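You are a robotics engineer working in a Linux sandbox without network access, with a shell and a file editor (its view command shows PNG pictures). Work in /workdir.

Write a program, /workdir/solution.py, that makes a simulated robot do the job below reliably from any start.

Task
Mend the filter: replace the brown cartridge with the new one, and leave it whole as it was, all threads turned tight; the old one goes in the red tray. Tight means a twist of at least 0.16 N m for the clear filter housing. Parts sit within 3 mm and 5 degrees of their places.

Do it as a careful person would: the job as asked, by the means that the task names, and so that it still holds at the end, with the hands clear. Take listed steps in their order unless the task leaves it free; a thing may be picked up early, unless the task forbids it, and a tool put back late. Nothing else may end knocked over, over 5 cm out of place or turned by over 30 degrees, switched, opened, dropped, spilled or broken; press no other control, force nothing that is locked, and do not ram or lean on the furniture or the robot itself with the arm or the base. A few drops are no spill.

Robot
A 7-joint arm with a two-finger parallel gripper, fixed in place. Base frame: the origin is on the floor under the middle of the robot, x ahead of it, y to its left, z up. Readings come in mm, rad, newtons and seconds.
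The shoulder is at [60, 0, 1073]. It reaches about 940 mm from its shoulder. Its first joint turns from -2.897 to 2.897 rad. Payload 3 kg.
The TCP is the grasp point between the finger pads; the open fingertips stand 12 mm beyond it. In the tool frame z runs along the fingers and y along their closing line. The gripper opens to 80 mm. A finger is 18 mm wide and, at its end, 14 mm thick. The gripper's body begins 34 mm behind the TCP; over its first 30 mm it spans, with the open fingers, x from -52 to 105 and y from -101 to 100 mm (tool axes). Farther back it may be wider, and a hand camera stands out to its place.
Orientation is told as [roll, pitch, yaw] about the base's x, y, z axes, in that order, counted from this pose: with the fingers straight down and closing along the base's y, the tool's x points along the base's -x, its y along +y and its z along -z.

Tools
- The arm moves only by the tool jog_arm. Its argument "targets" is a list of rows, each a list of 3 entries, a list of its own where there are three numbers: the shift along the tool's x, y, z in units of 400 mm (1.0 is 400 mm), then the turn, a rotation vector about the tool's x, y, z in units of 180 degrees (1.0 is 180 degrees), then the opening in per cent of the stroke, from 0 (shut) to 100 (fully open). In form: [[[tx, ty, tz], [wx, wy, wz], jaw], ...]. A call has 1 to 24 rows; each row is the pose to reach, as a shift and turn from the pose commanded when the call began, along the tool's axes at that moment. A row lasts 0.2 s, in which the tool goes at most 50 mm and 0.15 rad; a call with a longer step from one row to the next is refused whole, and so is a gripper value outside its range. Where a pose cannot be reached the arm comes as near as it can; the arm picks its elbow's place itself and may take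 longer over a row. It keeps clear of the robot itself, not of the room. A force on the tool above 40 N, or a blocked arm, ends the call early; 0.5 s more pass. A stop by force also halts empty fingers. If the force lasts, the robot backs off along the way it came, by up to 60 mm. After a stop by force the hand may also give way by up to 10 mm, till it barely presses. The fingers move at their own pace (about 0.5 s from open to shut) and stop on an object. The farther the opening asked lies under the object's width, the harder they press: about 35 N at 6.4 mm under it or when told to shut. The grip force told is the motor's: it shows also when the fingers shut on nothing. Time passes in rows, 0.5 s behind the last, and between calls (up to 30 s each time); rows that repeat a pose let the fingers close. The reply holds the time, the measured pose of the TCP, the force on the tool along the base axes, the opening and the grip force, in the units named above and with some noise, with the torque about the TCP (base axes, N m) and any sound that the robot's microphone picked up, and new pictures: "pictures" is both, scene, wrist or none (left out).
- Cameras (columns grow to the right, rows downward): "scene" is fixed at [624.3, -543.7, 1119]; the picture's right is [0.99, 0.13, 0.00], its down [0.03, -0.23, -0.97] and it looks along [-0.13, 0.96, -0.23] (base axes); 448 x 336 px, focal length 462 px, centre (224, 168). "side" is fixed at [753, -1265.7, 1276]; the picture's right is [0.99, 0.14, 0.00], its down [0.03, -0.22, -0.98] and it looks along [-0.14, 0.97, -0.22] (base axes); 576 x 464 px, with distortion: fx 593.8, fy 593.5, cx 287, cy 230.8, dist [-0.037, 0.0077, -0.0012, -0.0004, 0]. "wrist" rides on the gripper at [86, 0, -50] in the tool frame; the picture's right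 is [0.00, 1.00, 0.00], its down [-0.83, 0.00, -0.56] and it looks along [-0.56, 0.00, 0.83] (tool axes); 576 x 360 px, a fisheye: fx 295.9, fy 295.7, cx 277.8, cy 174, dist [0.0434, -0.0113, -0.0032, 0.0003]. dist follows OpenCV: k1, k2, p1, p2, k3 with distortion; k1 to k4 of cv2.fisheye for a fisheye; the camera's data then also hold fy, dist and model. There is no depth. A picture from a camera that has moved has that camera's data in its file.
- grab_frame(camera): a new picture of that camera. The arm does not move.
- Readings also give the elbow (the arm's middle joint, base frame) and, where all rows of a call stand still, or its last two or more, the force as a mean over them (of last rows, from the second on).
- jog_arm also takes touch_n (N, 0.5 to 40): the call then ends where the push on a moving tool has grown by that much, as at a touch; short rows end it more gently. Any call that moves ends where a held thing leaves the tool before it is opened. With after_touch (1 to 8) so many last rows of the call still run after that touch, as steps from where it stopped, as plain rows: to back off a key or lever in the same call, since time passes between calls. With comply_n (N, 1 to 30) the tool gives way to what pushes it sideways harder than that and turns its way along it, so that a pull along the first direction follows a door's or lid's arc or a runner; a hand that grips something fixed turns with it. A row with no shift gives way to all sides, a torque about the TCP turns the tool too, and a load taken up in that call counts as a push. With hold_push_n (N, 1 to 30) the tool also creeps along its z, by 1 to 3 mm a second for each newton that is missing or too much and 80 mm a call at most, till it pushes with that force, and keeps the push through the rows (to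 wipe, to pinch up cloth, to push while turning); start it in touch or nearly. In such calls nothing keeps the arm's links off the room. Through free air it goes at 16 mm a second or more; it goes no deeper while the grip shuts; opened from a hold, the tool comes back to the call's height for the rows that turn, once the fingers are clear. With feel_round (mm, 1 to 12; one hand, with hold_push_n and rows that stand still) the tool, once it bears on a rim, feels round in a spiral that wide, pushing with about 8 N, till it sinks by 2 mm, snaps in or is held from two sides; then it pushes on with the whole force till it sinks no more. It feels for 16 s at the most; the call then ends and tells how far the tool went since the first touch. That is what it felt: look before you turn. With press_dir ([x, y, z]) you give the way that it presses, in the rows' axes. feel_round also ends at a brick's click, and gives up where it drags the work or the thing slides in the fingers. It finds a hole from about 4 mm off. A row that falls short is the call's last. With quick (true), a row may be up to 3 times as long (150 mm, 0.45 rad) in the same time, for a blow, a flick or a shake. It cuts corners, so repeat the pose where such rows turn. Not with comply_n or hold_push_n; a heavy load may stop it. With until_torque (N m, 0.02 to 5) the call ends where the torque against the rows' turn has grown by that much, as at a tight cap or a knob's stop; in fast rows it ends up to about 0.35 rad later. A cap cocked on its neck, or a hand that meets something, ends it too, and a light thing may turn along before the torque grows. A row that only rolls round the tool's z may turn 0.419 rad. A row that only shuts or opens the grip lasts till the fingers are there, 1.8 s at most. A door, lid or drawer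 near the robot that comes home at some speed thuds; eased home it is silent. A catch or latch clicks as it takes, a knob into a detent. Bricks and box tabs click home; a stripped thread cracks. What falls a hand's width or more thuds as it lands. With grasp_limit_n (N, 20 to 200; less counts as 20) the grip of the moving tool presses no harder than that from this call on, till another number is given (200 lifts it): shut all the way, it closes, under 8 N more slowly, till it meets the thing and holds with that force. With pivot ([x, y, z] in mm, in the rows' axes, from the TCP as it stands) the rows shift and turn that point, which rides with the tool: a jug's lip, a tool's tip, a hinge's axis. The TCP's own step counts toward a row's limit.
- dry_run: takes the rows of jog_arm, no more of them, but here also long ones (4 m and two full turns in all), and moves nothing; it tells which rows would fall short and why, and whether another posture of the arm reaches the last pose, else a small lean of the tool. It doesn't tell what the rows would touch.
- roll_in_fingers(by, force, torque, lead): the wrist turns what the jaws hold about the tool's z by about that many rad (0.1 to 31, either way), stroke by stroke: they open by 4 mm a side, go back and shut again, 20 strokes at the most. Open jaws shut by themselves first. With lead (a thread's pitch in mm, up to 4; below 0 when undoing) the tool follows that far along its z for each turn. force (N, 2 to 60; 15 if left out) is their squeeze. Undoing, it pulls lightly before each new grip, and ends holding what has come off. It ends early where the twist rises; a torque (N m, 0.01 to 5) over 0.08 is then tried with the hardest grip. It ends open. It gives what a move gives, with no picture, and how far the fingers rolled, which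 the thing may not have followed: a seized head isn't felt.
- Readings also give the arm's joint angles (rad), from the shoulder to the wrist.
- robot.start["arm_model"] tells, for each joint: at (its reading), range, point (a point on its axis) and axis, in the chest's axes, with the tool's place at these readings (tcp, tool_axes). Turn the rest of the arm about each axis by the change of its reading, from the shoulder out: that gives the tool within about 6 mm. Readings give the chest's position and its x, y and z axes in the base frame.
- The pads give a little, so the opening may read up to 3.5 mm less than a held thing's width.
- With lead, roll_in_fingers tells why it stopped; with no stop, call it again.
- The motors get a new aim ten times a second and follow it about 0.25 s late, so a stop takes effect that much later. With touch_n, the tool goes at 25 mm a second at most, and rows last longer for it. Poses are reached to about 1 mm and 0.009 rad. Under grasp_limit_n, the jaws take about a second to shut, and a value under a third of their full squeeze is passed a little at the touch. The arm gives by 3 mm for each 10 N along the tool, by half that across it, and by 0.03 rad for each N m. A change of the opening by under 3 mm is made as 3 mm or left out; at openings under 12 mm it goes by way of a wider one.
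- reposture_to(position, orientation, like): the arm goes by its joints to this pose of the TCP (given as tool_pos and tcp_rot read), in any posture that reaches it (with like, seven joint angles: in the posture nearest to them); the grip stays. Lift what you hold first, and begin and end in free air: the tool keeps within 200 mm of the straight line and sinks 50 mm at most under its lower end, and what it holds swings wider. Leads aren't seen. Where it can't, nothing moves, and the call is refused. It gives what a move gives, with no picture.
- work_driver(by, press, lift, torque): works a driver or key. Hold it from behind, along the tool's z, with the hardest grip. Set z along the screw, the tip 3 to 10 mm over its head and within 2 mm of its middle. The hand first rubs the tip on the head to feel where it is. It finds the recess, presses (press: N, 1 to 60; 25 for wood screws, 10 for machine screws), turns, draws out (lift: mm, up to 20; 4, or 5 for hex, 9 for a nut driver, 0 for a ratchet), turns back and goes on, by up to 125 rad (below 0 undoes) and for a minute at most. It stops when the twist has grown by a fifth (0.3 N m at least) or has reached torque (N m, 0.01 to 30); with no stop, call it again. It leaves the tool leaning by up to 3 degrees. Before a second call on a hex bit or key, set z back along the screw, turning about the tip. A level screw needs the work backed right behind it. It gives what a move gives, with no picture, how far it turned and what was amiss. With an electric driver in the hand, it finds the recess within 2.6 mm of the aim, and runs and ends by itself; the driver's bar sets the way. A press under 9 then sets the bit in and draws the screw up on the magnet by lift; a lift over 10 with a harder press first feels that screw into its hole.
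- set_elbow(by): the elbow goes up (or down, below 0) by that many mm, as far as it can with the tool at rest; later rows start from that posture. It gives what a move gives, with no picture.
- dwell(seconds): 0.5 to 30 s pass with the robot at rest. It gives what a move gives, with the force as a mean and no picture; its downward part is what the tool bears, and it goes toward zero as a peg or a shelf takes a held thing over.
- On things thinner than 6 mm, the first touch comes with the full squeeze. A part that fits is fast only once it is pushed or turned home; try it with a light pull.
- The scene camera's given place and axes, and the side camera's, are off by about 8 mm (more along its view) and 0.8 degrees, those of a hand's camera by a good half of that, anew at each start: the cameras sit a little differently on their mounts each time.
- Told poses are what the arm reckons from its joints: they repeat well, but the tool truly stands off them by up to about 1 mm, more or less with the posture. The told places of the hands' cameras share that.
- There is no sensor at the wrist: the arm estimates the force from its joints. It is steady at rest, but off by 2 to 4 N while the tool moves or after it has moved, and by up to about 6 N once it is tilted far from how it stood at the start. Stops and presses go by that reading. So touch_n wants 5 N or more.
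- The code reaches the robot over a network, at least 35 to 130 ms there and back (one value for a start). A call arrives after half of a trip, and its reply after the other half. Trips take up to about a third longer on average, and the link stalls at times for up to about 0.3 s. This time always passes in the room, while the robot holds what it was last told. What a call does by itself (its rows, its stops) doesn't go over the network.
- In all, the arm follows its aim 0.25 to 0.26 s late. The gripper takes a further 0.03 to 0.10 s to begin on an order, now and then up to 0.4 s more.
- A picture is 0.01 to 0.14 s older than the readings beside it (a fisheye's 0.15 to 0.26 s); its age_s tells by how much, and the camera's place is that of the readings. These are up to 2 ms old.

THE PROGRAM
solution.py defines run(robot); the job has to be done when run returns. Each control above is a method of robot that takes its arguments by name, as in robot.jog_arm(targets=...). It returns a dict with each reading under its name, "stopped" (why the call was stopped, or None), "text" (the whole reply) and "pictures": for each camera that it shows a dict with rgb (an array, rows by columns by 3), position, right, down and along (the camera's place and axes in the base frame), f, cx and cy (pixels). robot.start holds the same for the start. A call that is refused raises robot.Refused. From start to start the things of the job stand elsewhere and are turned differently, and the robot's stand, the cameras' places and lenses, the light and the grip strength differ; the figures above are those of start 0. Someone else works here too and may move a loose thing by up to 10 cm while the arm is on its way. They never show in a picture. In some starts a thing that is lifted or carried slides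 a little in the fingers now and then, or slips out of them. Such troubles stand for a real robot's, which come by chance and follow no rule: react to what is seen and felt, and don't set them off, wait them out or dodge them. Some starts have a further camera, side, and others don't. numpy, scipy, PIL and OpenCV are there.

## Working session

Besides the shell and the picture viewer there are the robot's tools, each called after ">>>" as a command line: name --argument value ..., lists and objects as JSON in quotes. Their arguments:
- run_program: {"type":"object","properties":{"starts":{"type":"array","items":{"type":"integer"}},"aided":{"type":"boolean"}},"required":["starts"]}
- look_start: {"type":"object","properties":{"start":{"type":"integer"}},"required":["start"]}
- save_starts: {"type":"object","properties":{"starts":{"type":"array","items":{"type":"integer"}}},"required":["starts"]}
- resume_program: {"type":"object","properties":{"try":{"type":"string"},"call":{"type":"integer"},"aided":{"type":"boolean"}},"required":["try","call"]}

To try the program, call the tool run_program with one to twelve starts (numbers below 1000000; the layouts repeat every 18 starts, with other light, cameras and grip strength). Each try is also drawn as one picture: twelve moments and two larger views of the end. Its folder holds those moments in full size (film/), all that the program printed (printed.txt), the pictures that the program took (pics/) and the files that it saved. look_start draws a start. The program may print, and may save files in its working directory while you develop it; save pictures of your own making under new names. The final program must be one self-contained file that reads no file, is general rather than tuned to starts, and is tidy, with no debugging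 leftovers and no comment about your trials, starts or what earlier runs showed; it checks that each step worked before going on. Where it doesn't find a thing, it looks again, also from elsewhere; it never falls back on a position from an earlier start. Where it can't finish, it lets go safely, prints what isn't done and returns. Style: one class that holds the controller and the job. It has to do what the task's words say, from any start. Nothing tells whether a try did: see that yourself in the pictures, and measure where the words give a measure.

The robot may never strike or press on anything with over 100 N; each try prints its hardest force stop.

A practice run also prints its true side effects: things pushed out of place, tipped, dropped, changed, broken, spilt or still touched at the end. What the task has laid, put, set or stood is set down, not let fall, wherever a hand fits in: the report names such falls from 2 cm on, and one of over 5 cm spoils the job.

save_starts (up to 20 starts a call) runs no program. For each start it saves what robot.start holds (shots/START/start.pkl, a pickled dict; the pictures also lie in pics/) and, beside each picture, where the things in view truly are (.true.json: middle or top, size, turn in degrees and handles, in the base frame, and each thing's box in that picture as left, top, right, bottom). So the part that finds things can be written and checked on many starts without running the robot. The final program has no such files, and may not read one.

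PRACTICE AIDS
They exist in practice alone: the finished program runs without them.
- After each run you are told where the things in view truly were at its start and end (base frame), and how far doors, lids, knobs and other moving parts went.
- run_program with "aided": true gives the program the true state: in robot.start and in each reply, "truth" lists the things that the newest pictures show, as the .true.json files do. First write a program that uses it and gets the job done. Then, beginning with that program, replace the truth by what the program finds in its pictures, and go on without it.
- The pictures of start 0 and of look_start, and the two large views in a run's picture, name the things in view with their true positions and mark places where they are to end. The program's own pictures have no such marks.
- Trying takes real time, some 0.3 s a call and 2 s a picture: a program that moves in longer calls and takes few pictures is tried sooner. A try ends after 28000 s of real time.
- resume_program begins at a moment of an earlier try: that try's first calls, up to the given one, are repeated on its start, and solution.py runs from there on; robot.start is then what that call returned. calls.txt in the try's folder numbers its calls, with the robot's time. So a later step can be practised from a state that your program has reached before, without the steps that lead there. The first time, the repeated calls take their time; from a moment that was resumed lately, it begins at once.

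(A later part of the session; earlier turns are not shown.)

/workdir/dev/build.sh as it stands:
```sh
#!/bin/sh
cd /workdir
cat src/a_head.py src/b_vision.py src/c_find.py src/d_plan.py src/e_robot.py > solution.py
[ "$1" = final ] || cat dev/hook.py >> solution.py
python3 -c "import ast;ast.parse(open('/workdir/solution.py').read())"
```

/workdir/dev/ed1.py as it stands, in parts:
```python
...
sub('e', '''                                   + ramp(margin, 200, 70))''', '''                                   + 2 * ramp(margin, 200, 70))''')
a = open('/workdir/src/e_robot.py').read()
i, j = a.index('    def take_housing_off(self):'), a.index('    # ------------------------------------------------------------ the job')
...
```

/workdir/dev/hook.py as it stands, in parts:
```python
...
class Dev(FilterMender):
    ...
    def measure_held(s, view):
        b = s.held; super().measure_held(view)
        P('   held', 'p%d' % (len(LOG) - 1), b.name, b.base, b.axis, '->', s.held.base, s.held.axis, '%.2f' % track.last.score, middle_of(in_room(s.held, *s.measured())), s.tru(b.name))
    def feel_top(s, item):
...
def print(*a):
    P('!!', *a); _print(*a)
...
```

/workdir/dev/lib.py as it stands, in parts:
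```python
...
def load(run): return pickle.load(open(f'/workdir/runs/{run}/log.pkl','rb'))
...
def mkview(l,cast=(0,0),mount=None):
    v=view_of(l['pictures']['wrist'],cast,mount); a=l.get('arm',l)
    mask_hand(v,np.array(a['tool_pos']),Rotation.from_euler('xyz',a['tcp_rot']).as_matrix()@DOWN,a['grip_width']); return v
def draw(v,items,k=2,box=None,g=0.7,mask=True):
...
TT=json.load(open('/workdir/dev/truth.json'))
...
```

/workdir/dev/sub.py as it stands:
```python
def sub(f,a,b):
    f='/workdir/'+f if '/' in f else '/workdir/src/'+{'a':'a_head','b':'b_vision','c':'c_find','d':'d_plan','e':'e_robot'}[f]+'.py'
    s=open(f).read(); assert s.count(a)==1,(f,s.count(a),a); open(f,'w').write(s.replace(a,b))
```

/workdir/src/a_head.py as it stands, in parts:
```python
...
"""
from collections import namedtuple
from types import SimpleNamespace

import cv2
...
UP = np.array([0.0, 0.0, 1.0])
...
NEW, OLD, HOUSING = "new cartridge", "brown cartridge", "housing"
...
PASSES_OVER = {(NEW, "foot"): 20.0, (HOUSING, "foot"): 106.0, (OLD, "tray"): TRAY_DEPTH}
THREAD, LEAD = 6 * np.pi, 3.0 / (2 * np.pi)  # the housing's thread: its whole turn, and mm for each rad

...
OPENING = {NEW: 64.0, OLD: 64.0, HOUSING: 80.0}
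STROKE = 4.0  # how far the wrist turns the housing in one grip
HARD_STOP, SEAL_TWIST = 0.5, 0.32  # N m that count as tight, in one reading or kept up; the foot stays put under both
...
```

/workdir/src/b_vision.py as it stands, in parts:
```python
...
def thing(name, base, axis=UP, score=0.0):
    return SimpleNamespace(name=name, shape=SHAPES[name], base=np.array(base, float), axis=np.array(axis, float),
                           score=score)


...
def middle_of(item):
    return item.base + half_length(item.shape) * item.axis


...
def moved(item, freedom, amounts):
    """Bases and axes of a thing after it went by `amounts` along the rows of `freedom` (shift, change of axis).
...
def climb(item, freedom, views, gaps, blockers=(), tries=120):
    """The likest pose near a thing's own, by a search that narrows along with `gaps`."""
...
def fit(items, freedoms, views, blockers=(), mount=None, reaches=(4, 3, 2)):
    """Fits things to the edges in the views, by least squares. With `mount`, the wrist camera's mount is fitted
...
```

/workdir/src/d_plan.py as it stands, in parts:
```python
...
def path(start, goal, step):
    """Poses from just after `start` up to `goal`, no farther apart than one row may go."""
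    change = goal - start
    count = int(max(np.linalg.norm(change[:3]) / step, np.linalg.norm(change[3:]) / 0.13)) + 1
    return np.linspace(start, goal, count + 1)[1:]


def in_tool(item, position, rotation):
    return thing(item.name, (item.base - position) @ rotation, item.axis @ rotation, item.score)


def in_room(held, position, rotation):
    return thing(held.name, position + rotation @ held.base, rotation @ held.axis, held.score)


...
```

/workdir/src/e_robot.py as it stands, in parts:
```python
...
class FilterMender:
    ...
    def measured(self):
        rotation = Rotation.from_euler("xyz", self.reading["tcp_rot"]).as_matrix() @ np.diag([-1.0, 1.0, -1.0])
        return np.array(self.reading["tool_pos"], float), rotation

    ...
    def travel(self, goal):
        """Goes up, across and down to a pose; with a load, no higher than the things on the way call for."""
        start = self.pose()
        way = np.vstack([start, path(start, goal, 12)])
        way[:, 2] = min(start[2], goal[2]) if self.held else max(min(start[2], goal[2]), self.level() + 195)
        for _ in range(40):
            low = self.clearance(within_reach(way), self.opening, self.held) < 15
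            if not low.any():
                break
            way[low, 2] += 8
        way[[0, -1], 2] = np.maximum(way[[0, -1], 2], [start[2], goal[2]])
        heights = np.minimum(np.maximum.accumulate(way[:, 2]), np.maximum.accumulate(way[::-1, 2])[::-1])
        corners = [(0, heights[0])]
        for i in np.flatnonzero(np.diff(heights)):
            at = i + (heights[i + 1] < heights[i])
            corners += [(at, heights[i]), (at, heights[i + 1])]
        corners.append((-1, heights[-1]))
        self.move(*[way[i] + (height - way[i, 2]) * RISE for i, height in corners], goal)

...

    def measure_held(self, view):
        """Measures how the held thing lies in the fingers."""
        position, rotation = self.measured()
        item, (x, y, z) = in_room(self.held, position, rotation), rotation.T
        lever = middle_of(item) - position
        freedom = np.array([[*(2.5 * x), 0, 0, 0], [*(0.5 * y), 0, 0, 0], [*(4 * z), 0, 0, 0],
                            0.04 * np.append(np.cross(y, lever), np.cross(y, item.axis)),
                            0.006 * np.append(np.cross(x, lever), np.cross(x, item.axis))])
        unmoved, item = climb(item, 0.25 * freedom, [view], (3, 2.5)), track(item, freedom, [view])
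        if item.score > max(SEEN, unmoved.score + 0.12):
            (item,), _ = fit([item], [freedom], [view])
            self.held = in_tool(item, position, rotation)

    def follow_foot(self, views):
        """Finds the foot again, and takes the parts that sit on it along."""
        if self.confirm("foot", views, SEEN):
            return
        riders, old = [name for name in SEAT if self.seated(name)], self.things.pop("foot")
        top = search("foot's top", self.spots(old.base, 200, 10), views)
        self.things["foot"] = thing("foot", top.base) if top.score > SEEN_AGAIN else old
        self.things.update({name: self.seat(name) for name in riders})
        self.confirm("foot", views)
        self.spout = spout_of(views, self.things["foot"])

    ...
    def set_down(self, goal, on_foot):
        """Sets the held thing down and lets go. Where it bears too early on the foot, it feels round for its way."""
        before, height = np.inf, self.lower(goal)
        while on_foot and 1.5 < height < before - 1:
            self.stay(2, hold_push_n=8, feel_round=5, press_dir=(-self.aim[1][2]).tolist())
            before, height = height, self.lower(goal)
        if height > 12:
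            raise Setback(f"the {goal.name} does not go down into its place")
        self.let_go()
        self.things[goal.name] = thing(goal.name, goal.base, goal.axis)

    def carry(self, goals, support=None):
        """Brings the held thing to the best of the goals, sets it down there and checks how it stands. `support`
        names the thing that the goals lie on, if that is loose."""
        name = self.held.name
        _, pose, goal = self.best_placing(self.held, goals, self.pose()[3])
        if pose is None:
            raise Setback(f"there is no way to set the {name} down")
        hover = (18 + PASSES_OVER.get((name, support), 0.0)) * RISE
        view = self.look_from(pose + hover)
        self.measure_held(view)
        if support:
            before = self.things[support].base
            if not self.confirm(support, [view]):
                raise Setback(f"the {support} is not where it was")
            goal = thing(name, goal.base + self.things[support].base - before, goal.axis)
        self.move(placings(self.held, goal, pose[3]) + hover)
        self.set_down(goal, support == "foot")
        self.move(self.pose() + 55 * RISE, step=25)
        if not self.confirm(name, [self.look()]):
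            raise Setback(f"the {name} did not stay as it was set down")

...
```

```bash
cd /workdir/dev; cat > ed3.py <<'EOF'
from sub import sub
a = open('/workdir/src/e_robot.py').read()
i, j = a.index('    def measure_held(self, view):'), a.index('    def follow_foot(self, views):')
a = a[:i] + '''    def measure_held(self, view):
        """Measures the held thing anew if the view clearly shows that it has slid or swung in the fingers."""
        position, rotation = self.measured()
        item, (x, y, _) = in_room(self.held, position, rotation), rotation.T
        lever = middle_of(item) - position
        swings = [np.append(np.cross(pivot, lever), np.cross(pivot, item.axis)) for pivot in (y, x)]
        freedom = np.array([[*(-3 * UP), 0, 0, 0], 0.035 * swings[0], 0.012 * swings[1],
                            [*(1.5 * x), 0, 0, 0], [*(0.4 * y), 0, 0, 0]])
        strict, guesses = SimpleNamespace(**{**vars(view), "contrasts": (0.04, 0.6)}), []
        for amounts in product((0, 2.5, 5), (-6, -3, 0, 3, 6)):
            guesses.append(climb(thing(item.name, *moved(item, freedom[:2], amounts)), freedom, [strict], (5, 4, 3, 2.5)))
            guesses[-1].score -= 0.004 * np.abs(amounts).sum()
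        best = max(guesses, key=lambda guess: guess.score)
        if best.score > max(0.58, climb(item, 0.25 * freedom, [strict], (3, 2.5)).score + 0.15):
            (best,), _ = fit([best], [freedom], [view])
            self.held = in_tool(best, position, rotation)

''' + a[j:]
open('/workdir/src/e_robot.py', 'w').write(a)
sub('a', '''from collections import namedtuple
''', '''from collections import namedtuple
from itertools import product
''')
sub('a', '''THREAD, LEAD =''', '''SNAG = {NEW: 10.0, HOUSING: 1.5}  # a part that bears more than this above its seat may have missed the way in
THREAD, LEAD =''')
sub('a', '''STROKE = 4.0 ''', '''CLEARANCE = 24.0  # kept under and around a load, which may slide in the fingers
STROKE = 4.0 ''')
sub('e', '''        while on_foot and 1.5 < height < before - 1:''', '''        while on_foot and SNAG[goal.name] < height < before - 1:''')
sub('e', '''self.opening, self.held) < 15
''', '''self.opening, self.held) < (CLEARANCE if self.held else 15)
''')
sub('e', '''        hover = (18 + PASSES_OVER''', '''        hover = (CLEARANCE + 2 + PASSES_OVER''')
EOF
python3 ed3.py; sed -i "s/, '%.2f' % track.last.score, middle_of/, middle_of/" hook.py
cat > moves.py <<'EOF'
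from lib import *
for d in sorted(glob.glob('/workdir/runs/0[0-9][0-9]_start*')):
    run=d.split('/')[-1]
    if not os.path.exists(d+'/log.pkl'): continue
    s=int(run.split('start')[1]); last={k:np.array(t['centre']) for k,t in TT[str(s%18)].items() if 'centre' in t}; handled=set()
    try: L=load(run)
    except Exception: continue
    for k,l in enumerate(L):
        if not isinstance(l,dict): continue
        if l.get('held'): handled.add(l['held'][0].split()[0])
        for t in l.get('truth',[]):
            if 'centre' not in t: continue
            c=np.array(t['centre']); n=t['name']
            if n in last and np.linalg.norm((c-last[n])[:2])>12 and not any(h in n for h in handled): print(run,k,n,last[n],c)
            last[n]=c
EOF
python3 moves.py
```

```text
007_start0 6 clear filter housing [542. 364. 904.] [408. 302. 914.]
007_start0 6 brown cartridge [541. 364. 823.] [446. 330. 842.]
007_start0 6 filter foot [553. 358. 771.] [492. 348. 810.]
007_start0 7 clear filter housing [408. 302. 914.] [517. 365. 839.]
007_start0 7 brown cartridge [446. 330. 842.] [517. 366. 823.]
007_start0 7 filter foot [492. 348. 810.] [530. 361. 771.]
008_start0 0 clear filter housing [541. 364. 830.] [378. 526. 984.]
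008_start0 6 brown cartridge [541. 364. 889.] [686. 228. 891.]
009_start0 0 clear filter housing [541. 364. 830.] [378. 527. 807.]
009_start0 0 brown cartridge [541. 364. 823.] [686. 227. 793.]
009_start0 12 clear filter housing [378. 527. 977.] [541. 364. 973.]
010_start0 0 clear filter housing [541. 364. 830.] [378. 527. 807.]
010_start0 0 brown cartridge [541. 364. 823.] [686. 227. 793.]
011_start0 0 clear filter housing [541. 364. 830.] [378. 527. 807.]
011_start0 0 brown cartridge [541. 364. 823.] [686. 227. 793.]
012_start0 0 clear filter housing [541. 364. 830.] [378. 527. 807.]
012_start0 0 brown cartridge [541. 364. 823.] [686. 227. 793.]
013_start13 0 clear filter housing [647. 470. 830.] [487. 620. 807.]
013_start13 6 brown cartridge [651. 466. 843.] [692. 657. 750.]
013_start13 7 clear filter housing [487. 620. 807.] [647. 471. 971.]
013_start13 9 new cartridge [359. 557. 750.] [305. 629. 750.]
013_start13 9 clear filter housing [647. 472. 841.] [-521.  282.   29.]
020_start0 13 clear dome [820. 354. 485.] [880. 293. 485.]
020_start0 14 clear dome [880. 293. 485.] [820. 354. 485.]
020_start0 14 clear dome [820. 354. 485.] [880. 293. 485.]
020_start2 6 pizza roll [408. 814. 613.] [473. 879. 613.]
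020_start2 9 pizza roll [473. 879. 613.] [408. 814. 613.]
020_start2 15 pizza roll [408. 814. 613.] [473. 879. 613.]
020_start2 16 pizza roll [473. 879. 613.] [408. 814. 613.]
020_start2 16 pizza roll [408. 814. 613.] [473. 879. 613.]
020_start2 19 pizza roll [473. 879. 613.] [408. 814. 613.]
020_start3 43 filter foot [624. 428. 771.] [601. 440. 771.]
023_start14 9 new cartridge [548. 141. 750.] [625. 185. 757.]
023_start14 15 new cartridge [625. 185. 757.] [667. 155. 789.]
023_start2 6 pizza roll [408. 814. 613.] [473. 879. 613.]
023_start2 9 pizza roll [473. 879. 613.] [408. 814. 613.]
023_start2 9 pizza roll [408. 814. 613.] [473. 879. 613.]
023_start2 10 pizza roll [473. 879. 613.] [408. 814. 613.]
023_start2 10 pizza roll [408. 814. 613.] [473. 879. 613.]
023_start2 15 pizza roll [473. 879. 613.] [408. 814. 613.]
023_start2 15 pizza roll [408. 814. 613.] [473. 879. 613.]
023_start2 16 pizza roll [473. 879. 613.] [408. 814. 613.]
023_start2 16 pizza roll [408. 814. 613.] [473. 879. 613.]
023_start2 19 pizza roll [473. 879. 613.] [408. 814. 613.]
023_start2 19 pizza roll [408. 814. 613.] [473. 879. 613.]
023_start2 20 pizza roll [473. 879. 613.] [408. 814. 613.]
023_start2 20 pizza roll [408. 814. 613.] [473. 879. 613.]
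```

```bash
cd /workdir; sh dev/build.sh
```

```text
(no output)
```

>>> run_program --starts '[8,17,100,101,102,103,104,105,106,107,108,109]' --aided true

```text
start 8: the program ran to its end; ended at 370 s after 220 calls; force stops 0; side effects: none; picture: runs/024_start8/film.png
truly, at the start (base frame, mm): new cartridge middle [514.0, 674.0, 789.0], turned 144.0 degrees; clear filter housing middle [612.0, 506.0, 830.0], turned -45.0 degrees; brown cartridge middle [612.0, 506.0, 823.0], turned -45.0 degrees; red tray top [757.0, 368.0, 742.0], turned -45.0 degrees; filter foot middle [624.0, 500.0, 771.0], turned -45.0 degrees; blue filter mat middle [615.0, 509.0, 734.0], turned -45.0 degrees
truly, at the end (base frame, mm): new cartridge middle [611.0, 506.0, 823.0], turned 144.0 degrees; clear filter housing middle [611.0, 506.0, 830.0], turned 7.0 degrees; brown cartridge middle [756.0, 367.0, 793.0], turned -45.0 degrees; red tray top [757.0, 368.0, 742.0], turned -45.0 degrees; filter foot middle [624.0, 501.0, 771.0], turned -45.0 degrees; blue filter mat middle [615.0, 509.0, 734.0], turned -45.0 degrees
The filter is mended.
END t=370 calls=220 pics=28 cpu=15

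start 17: the program ran to its end; ended at 262 s after 159 calls; force stops 0; side effects: none; picture: runs/024_start17/film.png
truly, at the start (base frame, mm): new cartridge middle [547.0, 690.0, 789.0], turned -65.0 degrees; clear filter housing middle [612.0, 506.0, 830.0], turned -45.0 degrees; brown cartridge middle [612.0, 506.0, 823.0], turned -45.0 degrees; red tray top [757.0, 368.0, 742.0], turned -45.0 degrees
truly, at the end (base frame, mm): new cartridge middle [547.0, 690.0, 789.0], turned -65.0 degrees; clear filter housing middle [477.0, 595.0, 807.0], turned 21.0 degrees; brown cartridge middle [756.0, 367.0, 793.0], turned -45.0 degrees; red tray top [756.0, 368.0, 742.0], turned -45.0 degrees; filter foot middle [623.0, 500.0, 771.0], turned -44.0 degrees; blue filter mat middle [615.0, 509.0, 734.0], turned -45.0 degrees
Setback: the new cartridge lies where the hand can't take it.
Setback: the new cartridge lies where the hand can't take it.
Setback: the new cartridge lies where the hand can't take it.
Setback: the new cartridge lies where the hand can't take it.
Setback: the new cartridge lies where the hand can't take it.
Setback: the new cartridge lies where the hand can't take it.
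Setback: the new cartridge lies where the hand can't take it.
Not done: fit the new cartridge; screw the housing on tight.
END t=262 calls=159 pics=33 cpu=16

start 100: the program ran to its end; ended at 365 s after 220 calls; force stops 0; side effects: none; picture: runs/024_start100/film.png
truly, at the start (base frame, mm): new cartridge middle [289.0, 578.0, 789.0], turned -26.0 degrees; clear filter housing middle [470.0, 506.0, 830.0], turned -45.0 degrees; brown cartridge middle [470.0, 506.0, 823.0], turned -45.0 degrees; red tray top [615.0, 368.0, 742.0], turned -45.0 degrees; filter foot middle [482.0, 500.0, 771.0], turned -45.0 degrees; blue filter mat middle [474.0, 509.0, 734.0], turned -45.0 degrees
truly, at the end (base frame, mm): new cartridge middle [469.0, 504.0, 823.0], turned -30.0 degrees; clear filter housing middle [469.0, 504.0, 830.0], turned 35.0 degrees; brown cartridge middle [617.0, 367.0, 793.0], turned -50.0 degrees; red tray top [615.0, 368.0, 742.0], turned -45.0 degrees; filter foot middle [481.0, 498.0, 771.0], turned -47.0 degrees; blue filter mat middle [473.0, 509.0, 734.0], turned -45.0 degrees
The filter is mended.
END t=364 calls=220 pics=28 cpu=12

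start 101: the program ran to its end; ended at 379 s after 219 calls; force stops 0; side effects: none; picture: runs/024_start101/film.png
truly, at the start (base frame, mm): new cartridge middle [421.0, 614.0, 789.0], turned -158.0 degrees; clear filter housing middle [506.0, 541.0, 830.0], turned -45.0 degrees; brown cartridge middle [506.0, 541.0, 823.0], turned -45.0 degrees; red tray top [651.0, 403.0, 742.0], turned -45.0 degrees; filter foot middle [518.0, 535.0, 771.0], turned -45.0 degrees
truly, at the end (base frame, mm): new cartridge middle [507.0, 541.0, 823.0], turned -167.0 degrees; clear filter housing middle [507.0, 541.0, 830.0], turned -8.0 degrees; brown cartridge middle [650.0, 401.0, 793.0], turned -47.0 degrees; red tray top [651.0, 403.0, 742.0], turned -45.0 degrees; filter foot middle [519.0, 535.0, 771.0], turned -45.0 degrees; blue filter mat middle [510.0, 545.0, 734.0], turned -45.0 degrees
The filter is mended.
END t=379 calls=219 pics=28 cpu=12

start 102: the program ran to its end; ended at 414 s after 251 calls; force stops 0; side effects: none; picture: runs/024_start102/film.png
truly, at the start (base frame, mm): new cartridge middle [386.0, 653.0, 789.0], turned 16.0 degrees; clear filter housing middle [576.0, 541.0, 830.0], turned -45.0 degrees; brown cartridge middle [576.0, 541.0, 823.0], turned -45.0 degrees; red tray top [721.0, 403.0, 742.0], turned -45.0 degrees
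truly, at the end (base frame, mm): new cartridge middle [575.0, 540.0, 823.0], turned -3.0 degrees; clear filter housing middle [575.0, 540.0, 830.0], turned -9.0 degrees; brown cartridge middle [721.0, 403.0, 793.0], turned -46.0 degrees; red tray top [721.0, 403.0, 742.0], turned -45.0 degrees; filter foot middle [587.0, 534.0, 771.0], turned -46.0 degrees; blue filter mat middle [580.0, 544.0, 734.0], turned -45.0 degrees
Setback: the filter is not to be seen.
The filter is mended.
END t=414 calls=251 pics=36 cpu=16

start 103: the program ran to its end; ended at 421 s after 246 calls; force stops 0; side effects: none; picture: runs/024_start103/film.png
truly, at the start (base frame, mm): new cartridge middle [359.0, 557.0, 750.0], turned 128.0 degrees; clear filter housing middle [647.0, 470.0, 830.0], turned -45.0 degrees; brown cartridge middle [647.0, 470.0, 823.0], turned -45.0 degrees; red tray top [792.0, 332.0, 742.0], turned -45.0 degrees
truly, at the end (base frame, mm): new cartridge middle [647.0, 471.0, 823.0], turned 77.0 degrees; clear filter housing middle [647.0, 471.0, 830.0], turned 4.0 degrees; brown cartridge middle [791.0, 333.0, 793.0], turned -45.0 degrees; red tray top [792.0, 333.0, 742.0], turned -45.0 degrees; filter foot middle [659.0, 465.0, 771.0], turned -45.0 degrees; blue filter mat middle [651.0, 474.0, 734.0], turned -45.0 degrees
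The filter is mended.
END t=421 calls=246 pics=32 cpu=13

start 104: the program ran to its end; ended at 427 s after 245 calls; force stops 0; side effects: none; picture: runs/024_start104/film.png
truly, at the start (base frame, mm): new cartridge middle [548.0, 141.0, 750.0], turned -89.0 degrees; clear filter housing middle [690.0, -75.0, 830.0], turned -90.0 degrees; brown cartridge middle [690.0, -75.0, 823.0], turned -90.0 degrees; red tray top [695.0, -275.0, 742.0], turned -90.0 degrees; red tray middle [695.0, -275.0, 753.0], turned -90.0 degrees; filter foot middle [695.0, -87.0, 771.0], turned -90.0 degrees
truly, at the end (base frame, mm): new cartridge middle [689.0, -75.0, 823.0], turned -164.0 degrees; clear filter housing middle [688.0, -75.0, 830.0], turned -28.0 degrees; brown cartridge middle [693.0, -275.0, 793.0], turned -92.0 degrees; red tray top [695.0, -275.0, 742.0], turned -90.0 degrees; filter foot middle [693.0, -87.0, 771.0], turned -91.0 degrees; blue filter mat middle [694.0, -75.0, 734.0], turned -90.0 degrees
The filter is mended.
END t=427 calls=245 pics=32 cpu=13

start 105: the program ran to its end; ended at 365 s after 220 calls; force stops 0; side effects: none; picture: runs/024_start105/film.png
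truly, at the start (base frame, mm): new cartridge middle [503.0, 474.0, 789.0], turned 140.0 degrees; clear filter housing middle [541.0, 364.0, 830.0], turned -45.0 degrees; brown cartridge middle [541.0, 364.0, 823.0], turned -45.0 degrees; red tray top [686.0, 226.0, 742.0], turned -45.0 degrees; filter foot middle [553.0, 358.0, 771.0], turned -45.0 degrees; blue filter mat middle [544.0, 368.0, 734.0], turned -45.0 degrees; red tray middle [686.0, 226.0, 753.0], turned -45.0 degrees
truly, at the end (base frame, mm): new cartridge middle [539.0, 365.0, 823.0], turned 129.0 degrees; clear filter housing middle [540.0, 365.0, 830.0], turned 4.0 degrees; brown cartridge middle [685.0, 226.0, 793.0], turned -47.0 degrees; red tray top [685.0, 226.0, 742.0], turned -45.0 degrees; filter foot middle [552.0, 359.0, 771.0], turned -46.0 degrees; blue filter mat middle [544.0, 368.0, 734.0], turned -45.0 degrees
truly, parts that move: pizza box lid flap turns from 90 (shut) to 0 (open) degrees: 0 at the start, 0 to 0 on the way, 0 at the end
The filter is mended.
END t=365 calls=220 pics=28 cpu=12

start 106: the program ran to its end; ended at 370 s after 220 calls; force stops 0; side effects: none; picture: runs/024_start106/film.png
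truly, at the start (base frame, mm): new cartridge middle [366.0, 436.0, 789.0], turned -103.0 degrees; clear filter housing middle [506.0, 400.0, 830.0], turned -45.0 degrees; brown cartridge middle [506.0, 400.0, 823.0], turned -45.0 degrees
truly, at the end (base frame, mm): new cartridge middle [504.0, 400.0, 823.0], turned -102.0 degrees; clear filter housing middle [504.0, 400.0, 830.0], turned -8.0 degrees; brown cartridge middle [649.0, 262.0, 793.0], turned -48.0 degrees; red tray top [650.0, 262.0, 742.0], turned -45.0 degrees; filter foot middle [517.0, 394.0, 771.0], turned -45.0 degrees; blue filter mat middle [509.0, 403.0, 734.0], turned -45.0 degrees
The filter is mended.
END t=370 calls=220 pics=28 cpu=12

start 107: the program ran to its end; ended at 263 s after 159 calls; force stops 0; side effects: none; picture: runs/024_start107/film.png
truly, at the start (base frame, mm): new cartridge middle [547.0, 690.0, 789.0], turned -65.0 degrees; clear filter housing middle [612.0, 506.0, 830.0], turned -45.0 degrees; brown cartridge middle [612.0, 506.0, 823.0], turned -45.0 degrees; red tray top [757.0, 368.0, 742.0], turned -45.0 degrees
truly, at the end (base frame, mm): new cartridge middle [548.0, 690.0, 789.0], turned -65.0 degrees; clear filter housing middle [435.0, 638.0, 807.0], turned 25.0 degrees; brown cartridge middle [758.0, 368.0, 793.0], turned -45.0 degrees; red tray top [757.0, 368.0, 742.0], turned -45.0 degrees; filter foot middle [625.0, 500.0, 771.0], turned -45.0 degrees; blue filter mat middle [615.0, 509.0, 734.0], turned -45.0 degrees
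Setback: the new cartridge lies where the hand can't take it.
Setback: the new cartridge lies where the hand can't take it.
Setback: the new cartridge lies where the hand can't take it.
Setback: the new cartridge lies where the hand can't take it.
Setback: the new cartridge lies where the hand can't take it.
Setback: the new cartridge lies where the hand can't take it.
Setback: the new cartridge lies where the hand can't take it.
Not done: fit the new cartridge; screw the housing on tight.
END t=263 calls=159 pics=33 cpu=16

start 108: the program ran to its end; ended at 375 s after 223 calls; force stops 0; side effects: none; picture: runs/024_start108/film.png
truly, at the start (base frame, mm): new cartridge middle [469.0, 448.0, 789.0], turned -9.0 degrees; clear filter housing middle [541.0, 364.0, 830.0], turned -45.0 degrees; brown cartridge middle [541.0, 364.0, 823.0], turned -45.0 degrees; red tray top [686.0, 226.0, 742.0], turned -45.0 degrees
truly, at the end (base frame, mm): new cartridge middle [539.0, 363.0, 823.0], turned -21.0 degrees; clear filter housing middle [539.0, 363.0, 830.0], turned 4.0 degrees; brown cartridge middle [686.0, 224.0, 793.0], turned -48.0 degrees; red tray top [685.0, 226.0, 742.0], turned -45.0 degrees; filter foot middle [551.0, 357.0, 771.0], turned -46.0 degrees; blue filter mat middle [544.0, 367.0, 734.0], turned -45.0 degrees
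truly, parts that move: pizza box lid flap turns from 90 (shut) to 0 (open) degrees: 0 at the start, 0 to 0 on the way, 0 at the end
The filter is mended.
END t=375 calls=223 pics=28 cpu=12

start 109: the program ran to its end; ended at 367 s after 220 calls; force stops 0; side effects: none; picture: runs/024_start109/film.png
truly, at the start (base frame, mm): new cartridge middle [586.0, 578.0, 789.0], turned -11.0 degrees; clear filter housing middle [682.0, 435.0, 830.0], turned -45.0 degrees; brown cartridge middle [682.0, 435.0, 823.0], turned -45.0 degrees; red tray top [827.0, 297.0, 742.0], turned -45.0 degrees
truly, at the end (base frame, mm): new cartridge middle [683.0, 436.0, 823.0], turned -9.0 degrees; clear filter housing middle [683.0, 436.0, 830.0], turned 4.0 degrees; brown cartridge middle [827.0, 297.0, 793.0], turned -58.0 degrees; red tray top [828.0, 297.0, 742.0], turned -45.0 degrees; filter foot middle [696.0, 430.0, 771.0], turned -45.0 degrees; blue filter mat middle [686.0, 439.0, 734.0], turned -45.0 degrees
truly, parts that move: pizza box lid flap turns from 90 (shut) to 0 (open) degrees: 0 at the start, 0 to 0 on the way, 0 at the end
The filter is mended.
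END t=367 calls=220 pics=28 cpu=13
```

```bash
cd /workdir; grep -v "^  #" runs/024_start17/trace.txt | cut -c1-200 | head -36; grep -v "^  #" runs/024_start102/trace.txt | cut -c1-200 | head -16; cd dev; python3 - <<'EOF'
from lib import *
ims=[]
L=load('024_start17'); 
for k in (15,16,17): ims.append(draw(mkview(L[k],L[k]['cast'],L[k]['mount']),[thing(n,*p) for n,p in L[k]['things'].items()],1,mask=False))
L=load('024_start102')
for k in (0,1,2): ims.append(draw(mkview(L[k],L[k]['cast'],L[k]['mount']),[thing(n,*p) for n,p in L[k]['things'].items()],1,mask=False))
cv2.imwrite('m.png',np.vstack([np.hstack(ims[i:i+3]) for i in range(0,len(ims),3)]))
EOF
```

```text
> get_bearings cpu 0
> locate leaflet cpu 3
   note True p2 leaflet [830.7  780.45 850.65] [ 0.88 -0.47  0.  ] 0.95 
   top 899.2 seen 909.6768083123342
> locate leaflet cpu 5
   note True p5 leaflet [829.25 773.99 862.67] [ 0.88 -0.47  0.  ] 1.00 true [825.0, 773.0, 863.0] tilt 0 yaw -28.0
> locate tray cpu 6
   note True p5 tray [755.47 366.41 768.15] [0.7  0.71 0.  ] 1.00 true [757.0, 368.0, 753.0] tilt 0 yaw -45.0
> locate new cartridge cpu 6
   note True p5 new cartridge [546.54 690.17 789.87] [0. 0. 1.] 0.83 true [547.0, 690.0, 789.0] tilt 0 yaw -65.0
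   mount [-5.43  4.47 -5.  ] [ 0.19  0.3  -0.02] foot [610.93 505.58 738.2 ] true [612.0, 506.0, 830.0] tilt 0 yaw -45.0
> tell_ends new cartridge cpu 9
   note True p6 new cartridge [547.05 690.22 789.7 ] [0. 0. 1.] 0.86 true [547.0, 690.0, 789.0] tilt 0 yaw -65.0
   ends new cartridge [547.05 690.22 789.7 ] [0. 0. 1.] 0.86 true [547.0, 690.0, 789.0] tilt 0 yaw -65.0
> take_housing_off cpu 9
> approach housing -0.26 0.0 cpu 9
   note True p7 housing [611.03 505.98 829.57] [0. 0. 1.] 0.83 true [612.0, 506.0, 830.0] tilt 0 yaw -45.0
   note True p8 housing [611.3  505.74 829.34] [0. 0. 1.] 0.89 true [612.0, 506.0, 830.0] tilt 0 yaw -45.0
> carry cpu 10
   held p9 housing [ -0.05   0.05 126.25] [ 0.  0. -1.] -> [ -0.05   0.05 126.25] [ 0.  0. -1.] [477.5  594.91 833.65] true [477.0, 595.0, 833.0] tilt 0 yaw 21.0
   lowered 0.7
   note True p10 housing [477.   594.94 807.83] [0. 0. 1.] 0.70 true [477.0, 595.0, 807.0] tilt 0 yaw 21.0
> bin_old cpu 10
> approach brown cartridge 0.99 0.15 cpu 10
   note True p11 brown cartridge [609.75 505.62 823.66] [0. 0. 1.] 1.00 true [611.0, 506.0, 823.0] tilt 0 yaw -44.0
   note True p12 brown cartridge [609.74 505.84 823.4 ] [0. 0. 1.] 1.00 true [611.0, 506.0, 823.0] tilt 0 yaw -44.0
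> carry tray cpu 10
   held p13 brown cartridge [12.66  0.24 81.93] [-0.15  0.   -0.99] -> [12.66  0.24 81.93] [-0.15  0.   -0.99] [755.35 366.29 845.6 ] true [755.0, 366.0, 846.0] tilt 0 yaw -45.0
   note True p13 tray [755.31 366.56 768.15] [0.69 0.73 0.  ] 1.00 true [756.0, 368.0, 753.0] tilt 0 yaw -45.0
   lowered -0.3
   note True p14 brown cartridge [755.37 367.65 793.57] [0. 0. 1.] 0.91 true [756.0, 367.0, 793.0] tilt 0 yaw -45.0
> fit_part new cartridge cpu 11
> stand_up new cartridge cpu 11
!! Setback: the new cartridge lies where the hand can't take it.
> review cpu 11
   note True p17 foot [609.7  505.31 765.18] [0. 0. 1.] 0.80 true [623.0, 500.0, 771.0] tilt 0 yaw -44.0
> get_bearings cpu 0
> locate leaflet cpu 3
   note True p2 leaflet [716.02 731.41 885.54] [ 0.79 -0.62  0.  ] 0.95 
!! Setback: the filter is not to be seen.
> get_bearings cpu 4
> locate leaflet cpu 6
   note True p10 leaflet [720.03 737.51 867.89] [ 0.79 -0.61  0.  ] 0.98 
   top 899.7 seen 906.1653078298948
> locate leaflet cpu 8
   note True p13 leaflet [731.19 740.77 863.21] [ 0.79 -0.61  0.  ] 0.97 true [727.0, 741.0, 863.0] tilt 0 yaw -37.0
> locate tray cpu 9
   note True p13 tray [720.13 401.05 768.67] [0.71 0.71 0.  ] 1.00 true [721.0, 403.0, 753.0] tilt 0 yaw -45.0
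> locate new cartridge cpu 9
   note True p13 new cartridge [384.42 652.86 790.22] [0. 0. 1.] 0.88 true [386.0, 653.0, 789.0] tilt 0 yaw 16.0
   mount [-2.47  5.27 -3.33] [ 0.05 -0.14 -0.45] foot [575.64 539.99 738.7 ] true [576.0, 541.0, 830.0] tilt 0 yaw -45.0
> tell_ends new cartridge cpu 12
```

View /workdir/dev/m.png

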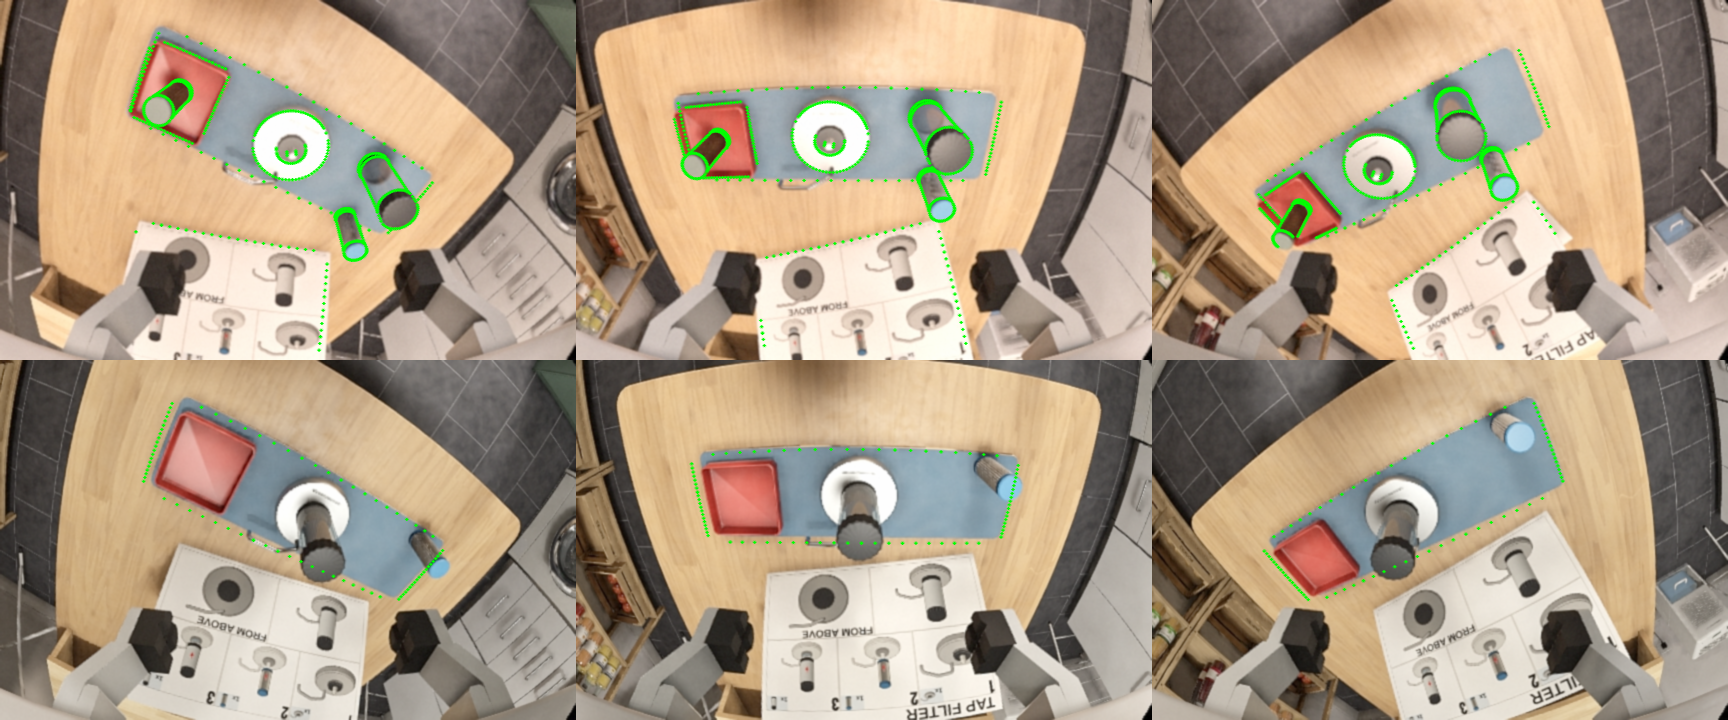

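```bash
cd /workdir && wc -l src/*.py && cat src/a_head.py src/d_plan.py
```

```text
   77 src/a_head.py
  360 src/b_vision.py
  109 src/c_find.py
  111 src/d_plan.py
  699 src/e_robot.py
 1356 total
"""Replaces the cartridge of a tap filter.

Lengths are in mm, angles in rad, places in the base frame. Things are found by matching the outlines of their
known shapes to the pictures. A round thing has a `base` (the middle of its open end) and an `axis` (towards its
closed end); a flat one has its middle as `base` and the direction of its long side as `axis`. A pose of the hand is
[x, y, z, heading, tilt]: the fingers close level, and `tilt` swings them from straight down towards `heading`.
"""
from collections import namedtuple
from itertools import product
from types import SimpleNamespace

import cv2
import numpy as np
from scipy.optimize import least_squares
from scipy.spatial import ConvexHull
from scipy.spatial.transform import Rotation

UP = np.array([0.0, 0.0, 1.0])
RISE = np.array([0.0, 0.0, 1.0, 0.0, 0.0])

# ---------------------------------------------------------------- the things

NEW, OLD, HOUSING = "new cartridge", "brown cartridge", "housing"

# A piece of a round thing. Each end is None (no edge to see), JOINT (meets the next piece) or a free rim's bevel.
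Piece = namedtuple("Piece", "colour radius low high ends")
# A rectangle with walls of `height` under it, leaning by `lean` about its long side.
Plate = namedtuple("Plate", "colour length width height lean")
JOINT = "joint"


def cartridge_pieces(caps, pleats):
    return (Piece(caps, 20.0, 0.0, 8.5, (0.0, JOINT)),
            Piece(pleats, 19.2, 8.5, 94.0, (None, None)),
            Piece(caps, 20.0, 94.0, 103.0, (JOINT, 3.0)))


def housing_pieces(low):
    return (Piece("black", 29.0, low, low + 13.5, (0.5, JOINT)),
            Piece("clear", 27.5, low + 13.5, low + 120.0, (None, None)),
            Piece("black", 28.9, low + 120.0, low + 139.0, (JOINT, 2.0)))


SEAT = {NEW: 34.0, OLD: 34.0, HOUSING: 22.0}  # how high each part's base sits over the foot's
FOOT_TOP = Piece("grey", 61.7, 20.8, 21.0, (0.0, 0.0))
SHAPES = {
    NEW: cartridge_pieces("blue", "pale"),
    OLD: cartridge_pieces("olive", "brown"),
    HOUSING: housing_pieces(0.0),
    "foot": (FOOT_TOP, Piece("black", 23.4, 21.0, 34.0, (0.0, 1.5)), Piece("grey", 7.0, 34.0, 54.0, (None, None))),
    "foot's top": (FOOT_TOP,),
    "closed filter": (FOOT_TOP, *housing_pieces(SEAT[HOUSING])),
    "mat": Plate("blue", 560.0, 170.0, 0.0, 0.0),
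    "tray": Plate("red", 126.0, 126.0, 30.0, 0.0),
    "leaflet": Plate("white", 420.0, 328.0, 0.0, 0.94),
}
SPOUT = np.linspace([0.0, 58.0, 63.0], [87.0, 70.0, 63.0], 12)  # along its top, in the foot's axes
MAT_THICKNESS, TRAY_DEPTH = 8.0, 26.0
# How far a thing has to sink past what it goes over or into, on the way to its place.
PASSES_OVER = {(NEW, "foot"): 20.0, (HOUSING, "foot"): 106.0, (OLD, "tray"): TRAY_DEPTH}
SNAG = {NEW: 10.0, HOUSING: 1.5}  # a part that bears more than this above its seat may have missed the way in
THREAD, LEAD = 6 * np.pi, 3.0 / (2 * np.pi)  # the housing's thread: its whole turn, and mm for each rad

# ---------------------------------------------------------------- the robot

SHOULDER = np.array([60.0, 0.0, 1073.0])
STRETCH = 703.0  # how far the wrist may be from the shoulder
CAMERA = np.array([86.0, 0.0, -50.0])
HEADINGS = (-1.6, 3.3)  # what the last joint allows, counted from the bearing of the hand
# A finger, from its tip backwards: tool z, and how far its two faces stand out from the pad.
FINGER = ((12.0, -1.5, 16.0), (-11.0, -1.5, 22.0), (-12.0, 4.0, 23.0), (-26.0, 14.0, 40.0), (-50.0, 14.0, 46.0))
GRIP_DEPTH = {NEW: 20.0, OLD: 20.0, HOUSING: 13.0}  # from the end at which a thing is taken to the TCP
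OPENING = {NEW: 64.0, OLD: 64.0, HOUSING: 80.0}
CLEARANCE = 24.0  # kept under and around a load, which may slide in the fingers
STROKE = 4.0  # how far the wrist turns the housing in one grip
HARD_STOP, SEAL_TWIST = 0.5, 0.32  # N m that count as tight, in one reading or kept up; the foot stays put under both
SEEN, SEEN_AGAIN = 0.52, 0.4  # the least likeness that counts as seeing a thing: anywhere, and where it is expected


# ---------------------------------------------------------------- the hand among the things

def rotation_of(poses):
    """The tool's axes, as columns."""
    ahead, tilt = flat(poses[..., 3]), poses[..., 4:]
    y, z = np.cross(UP, ahead), np.sin(tilt) * ahead - np.cos(tilt) * UP
    return np.stack([np.cross(y, z), y, z], -1)


def poses_of(positions, headings, tilts):
    headings, tilts = np.broadcast_arrays(headings, tilts)
    return np.concatenate([np.broadcast_to(positions, (*tilts.shape, 3)), headings[..., None], tilts[..., None]], -1)


def wrapped(angle):
    return (angle + np.pi) % (2 * np.pi) - np.pi


def bearing(points):
    return np.arctan2(points[..., 1] - SHOULDER[1], points[..., 0] - SHOULDER[0])


def wrist_of(poses):
    """Where the arm's wrist has to be."""
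    along, towards = rotation_of(poses)[..., 2], SHOULDER - poses[..., :3]
    return poses[..., :3] - 207 * along + 88 * unit(towards - dot(towards, along)[..., None] * along)


def strain(poses):
    """How awkward poses are for the arm; infinite where it can't take them."""
    wrist = wrist_of(poses)
    stretch, twist = np.linalg.norm(wrist - SHOULDER, axis=-1), poses[..., 3] - bearing(wrist)
    inward = np.maximum(-poses[..., 4] * np.cos(twist), 0)
    possible = (stretch < STRETCH) & (twist > HEADINGS[0]) & (twist < HEADINGS[1]) & (abs(poses[..., 4]) < 1.05)
    cost = 1.5 * ramp(stretch, STRETCH - 23, STRETCH) + abs(poses[..., 4]) + 2 * inward + 0.05 * abs(twist)
    return np.where(possible, cost, np.inf)


def within_reach(poses, stretch=STRETCH + 7):
    """The poses, drawn towards the robot as far as the arm's length calls for."""
    poses = poses.copy()
    for _ in range(4):
        wrist = wrist_of(poses)
        excess = np.maximum(np.linalg.norm(wrist - SHOULDER, axis=-1, keepdims=True) - stretch, 0)
        poses[..., :3] -= excess * flat(bearing(wrist))
    return poses


def path(start, goal, step):
    """Poses from just after `start` up to `goal`, no farther apart than one row may go."""
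    change = goal - start
    count = int(max(np.linalg.norm(change[:3]) / step, np.linalg.norm(change[3:]) / 0.13)) + 1
    return np.linspace(start, goal, count + 1)[1:]


def in_tool(item, position, rotation):
    return thing(item.name, (item.base - position) @ rotation, item.axis @ rotation, item.score)


def in_room(held, position, rotation):
    return thing(held.name, position + rotation @ held.base, rotation @ held.axis, held.score)


def headings_for(item):
    """The headings at which the fingers close across a round thing."""
    if stands(item):
        return bearing(item.base) + np.arange(HEADINGS[0] + 0.1, HEADINGS[1], 0.25)
    return heading_of(item.axis) + np.pi * np.arange(-2, 3)


def grip_on(item, headings, tilts):
    """Poses that take a round thing as near to its middle as the gripper's body allows."""
    poses, half, radius = poses_of(item.base, headings, tilts), half_length(item.shape), item.shape[0].radius
    along = rotation_of(poses)[..., 2]
    slant = along @ item.axis
    depth = np.minimum((30 - radius * np.sqrt(np.maximum(1 - slant ** 2, 0))) / (abs(slant) + 1e-6), half)
    depth = np.where(abs(slant) > 0.6, np.minimum(depth, GRIP_DEPTH[item.name]), depth)
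    poses[..., :3] = middle_of(item) - (np.sign(slant) * (half - depth))[..., None] * item.axis
    if not stands(item):
        poses[..., 2] += 3
    return poses


def placings(held, goal, headings):
    """Poses that bring a held thing to the base and axis of `goal`."""
    tilts = wrapped(np.arctan2(goal.axis[2], flat(headings) @ goal.axis) - np.arctan2(-held.axis[2], -held.axis[0]))
    poses = poses_of(goal.base, headings, tilts)
    poses[..., :3] -= rotation_of(poses) @ held.base
    return poses


def surface_of(item):
    """Points on a thing, close enough together that the hand can't pass between them."""
    if isinstance(item.shape, Plate):
        plate = item.shape
        across = np.cos(plate.lean) * np.cross(UP, item.axis) + np.sin(plate.lean) * UP
        steps = np.linspace(-0.5, 0.5, 13)
        return np.array([item.base + a * plate.length * item.axis + b * plate.width * across
                         for a in steps for b in steps if plate.lean or max(abs(a), abs(b)) == 0.5])
    return np.concatenate([item.base + height * item.axis + piece.radius * ring_about(item.axis, piece.radius // 2.5 + 2)
                           for piece in item.shape
                           for height in np.linspace(piece.high, piece.low, int((piece.high - piece.low) / 22 + 1.7))])


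def hand_boxes(opening):
    """Boxes (low corner, high corner) that hold the half of the hand with y above 0, in the tool's axes."""
    pad = opening / 2
    return np.array([[[-9, pad, -11], [9, pad + 16, 12]], [[-10, pad, -34], [10, pad + 36, -11]],
                     [[-52, 0, -75], [105, 101, -34]], [[-60, 0, -260], [70, 101, -75]]])
```

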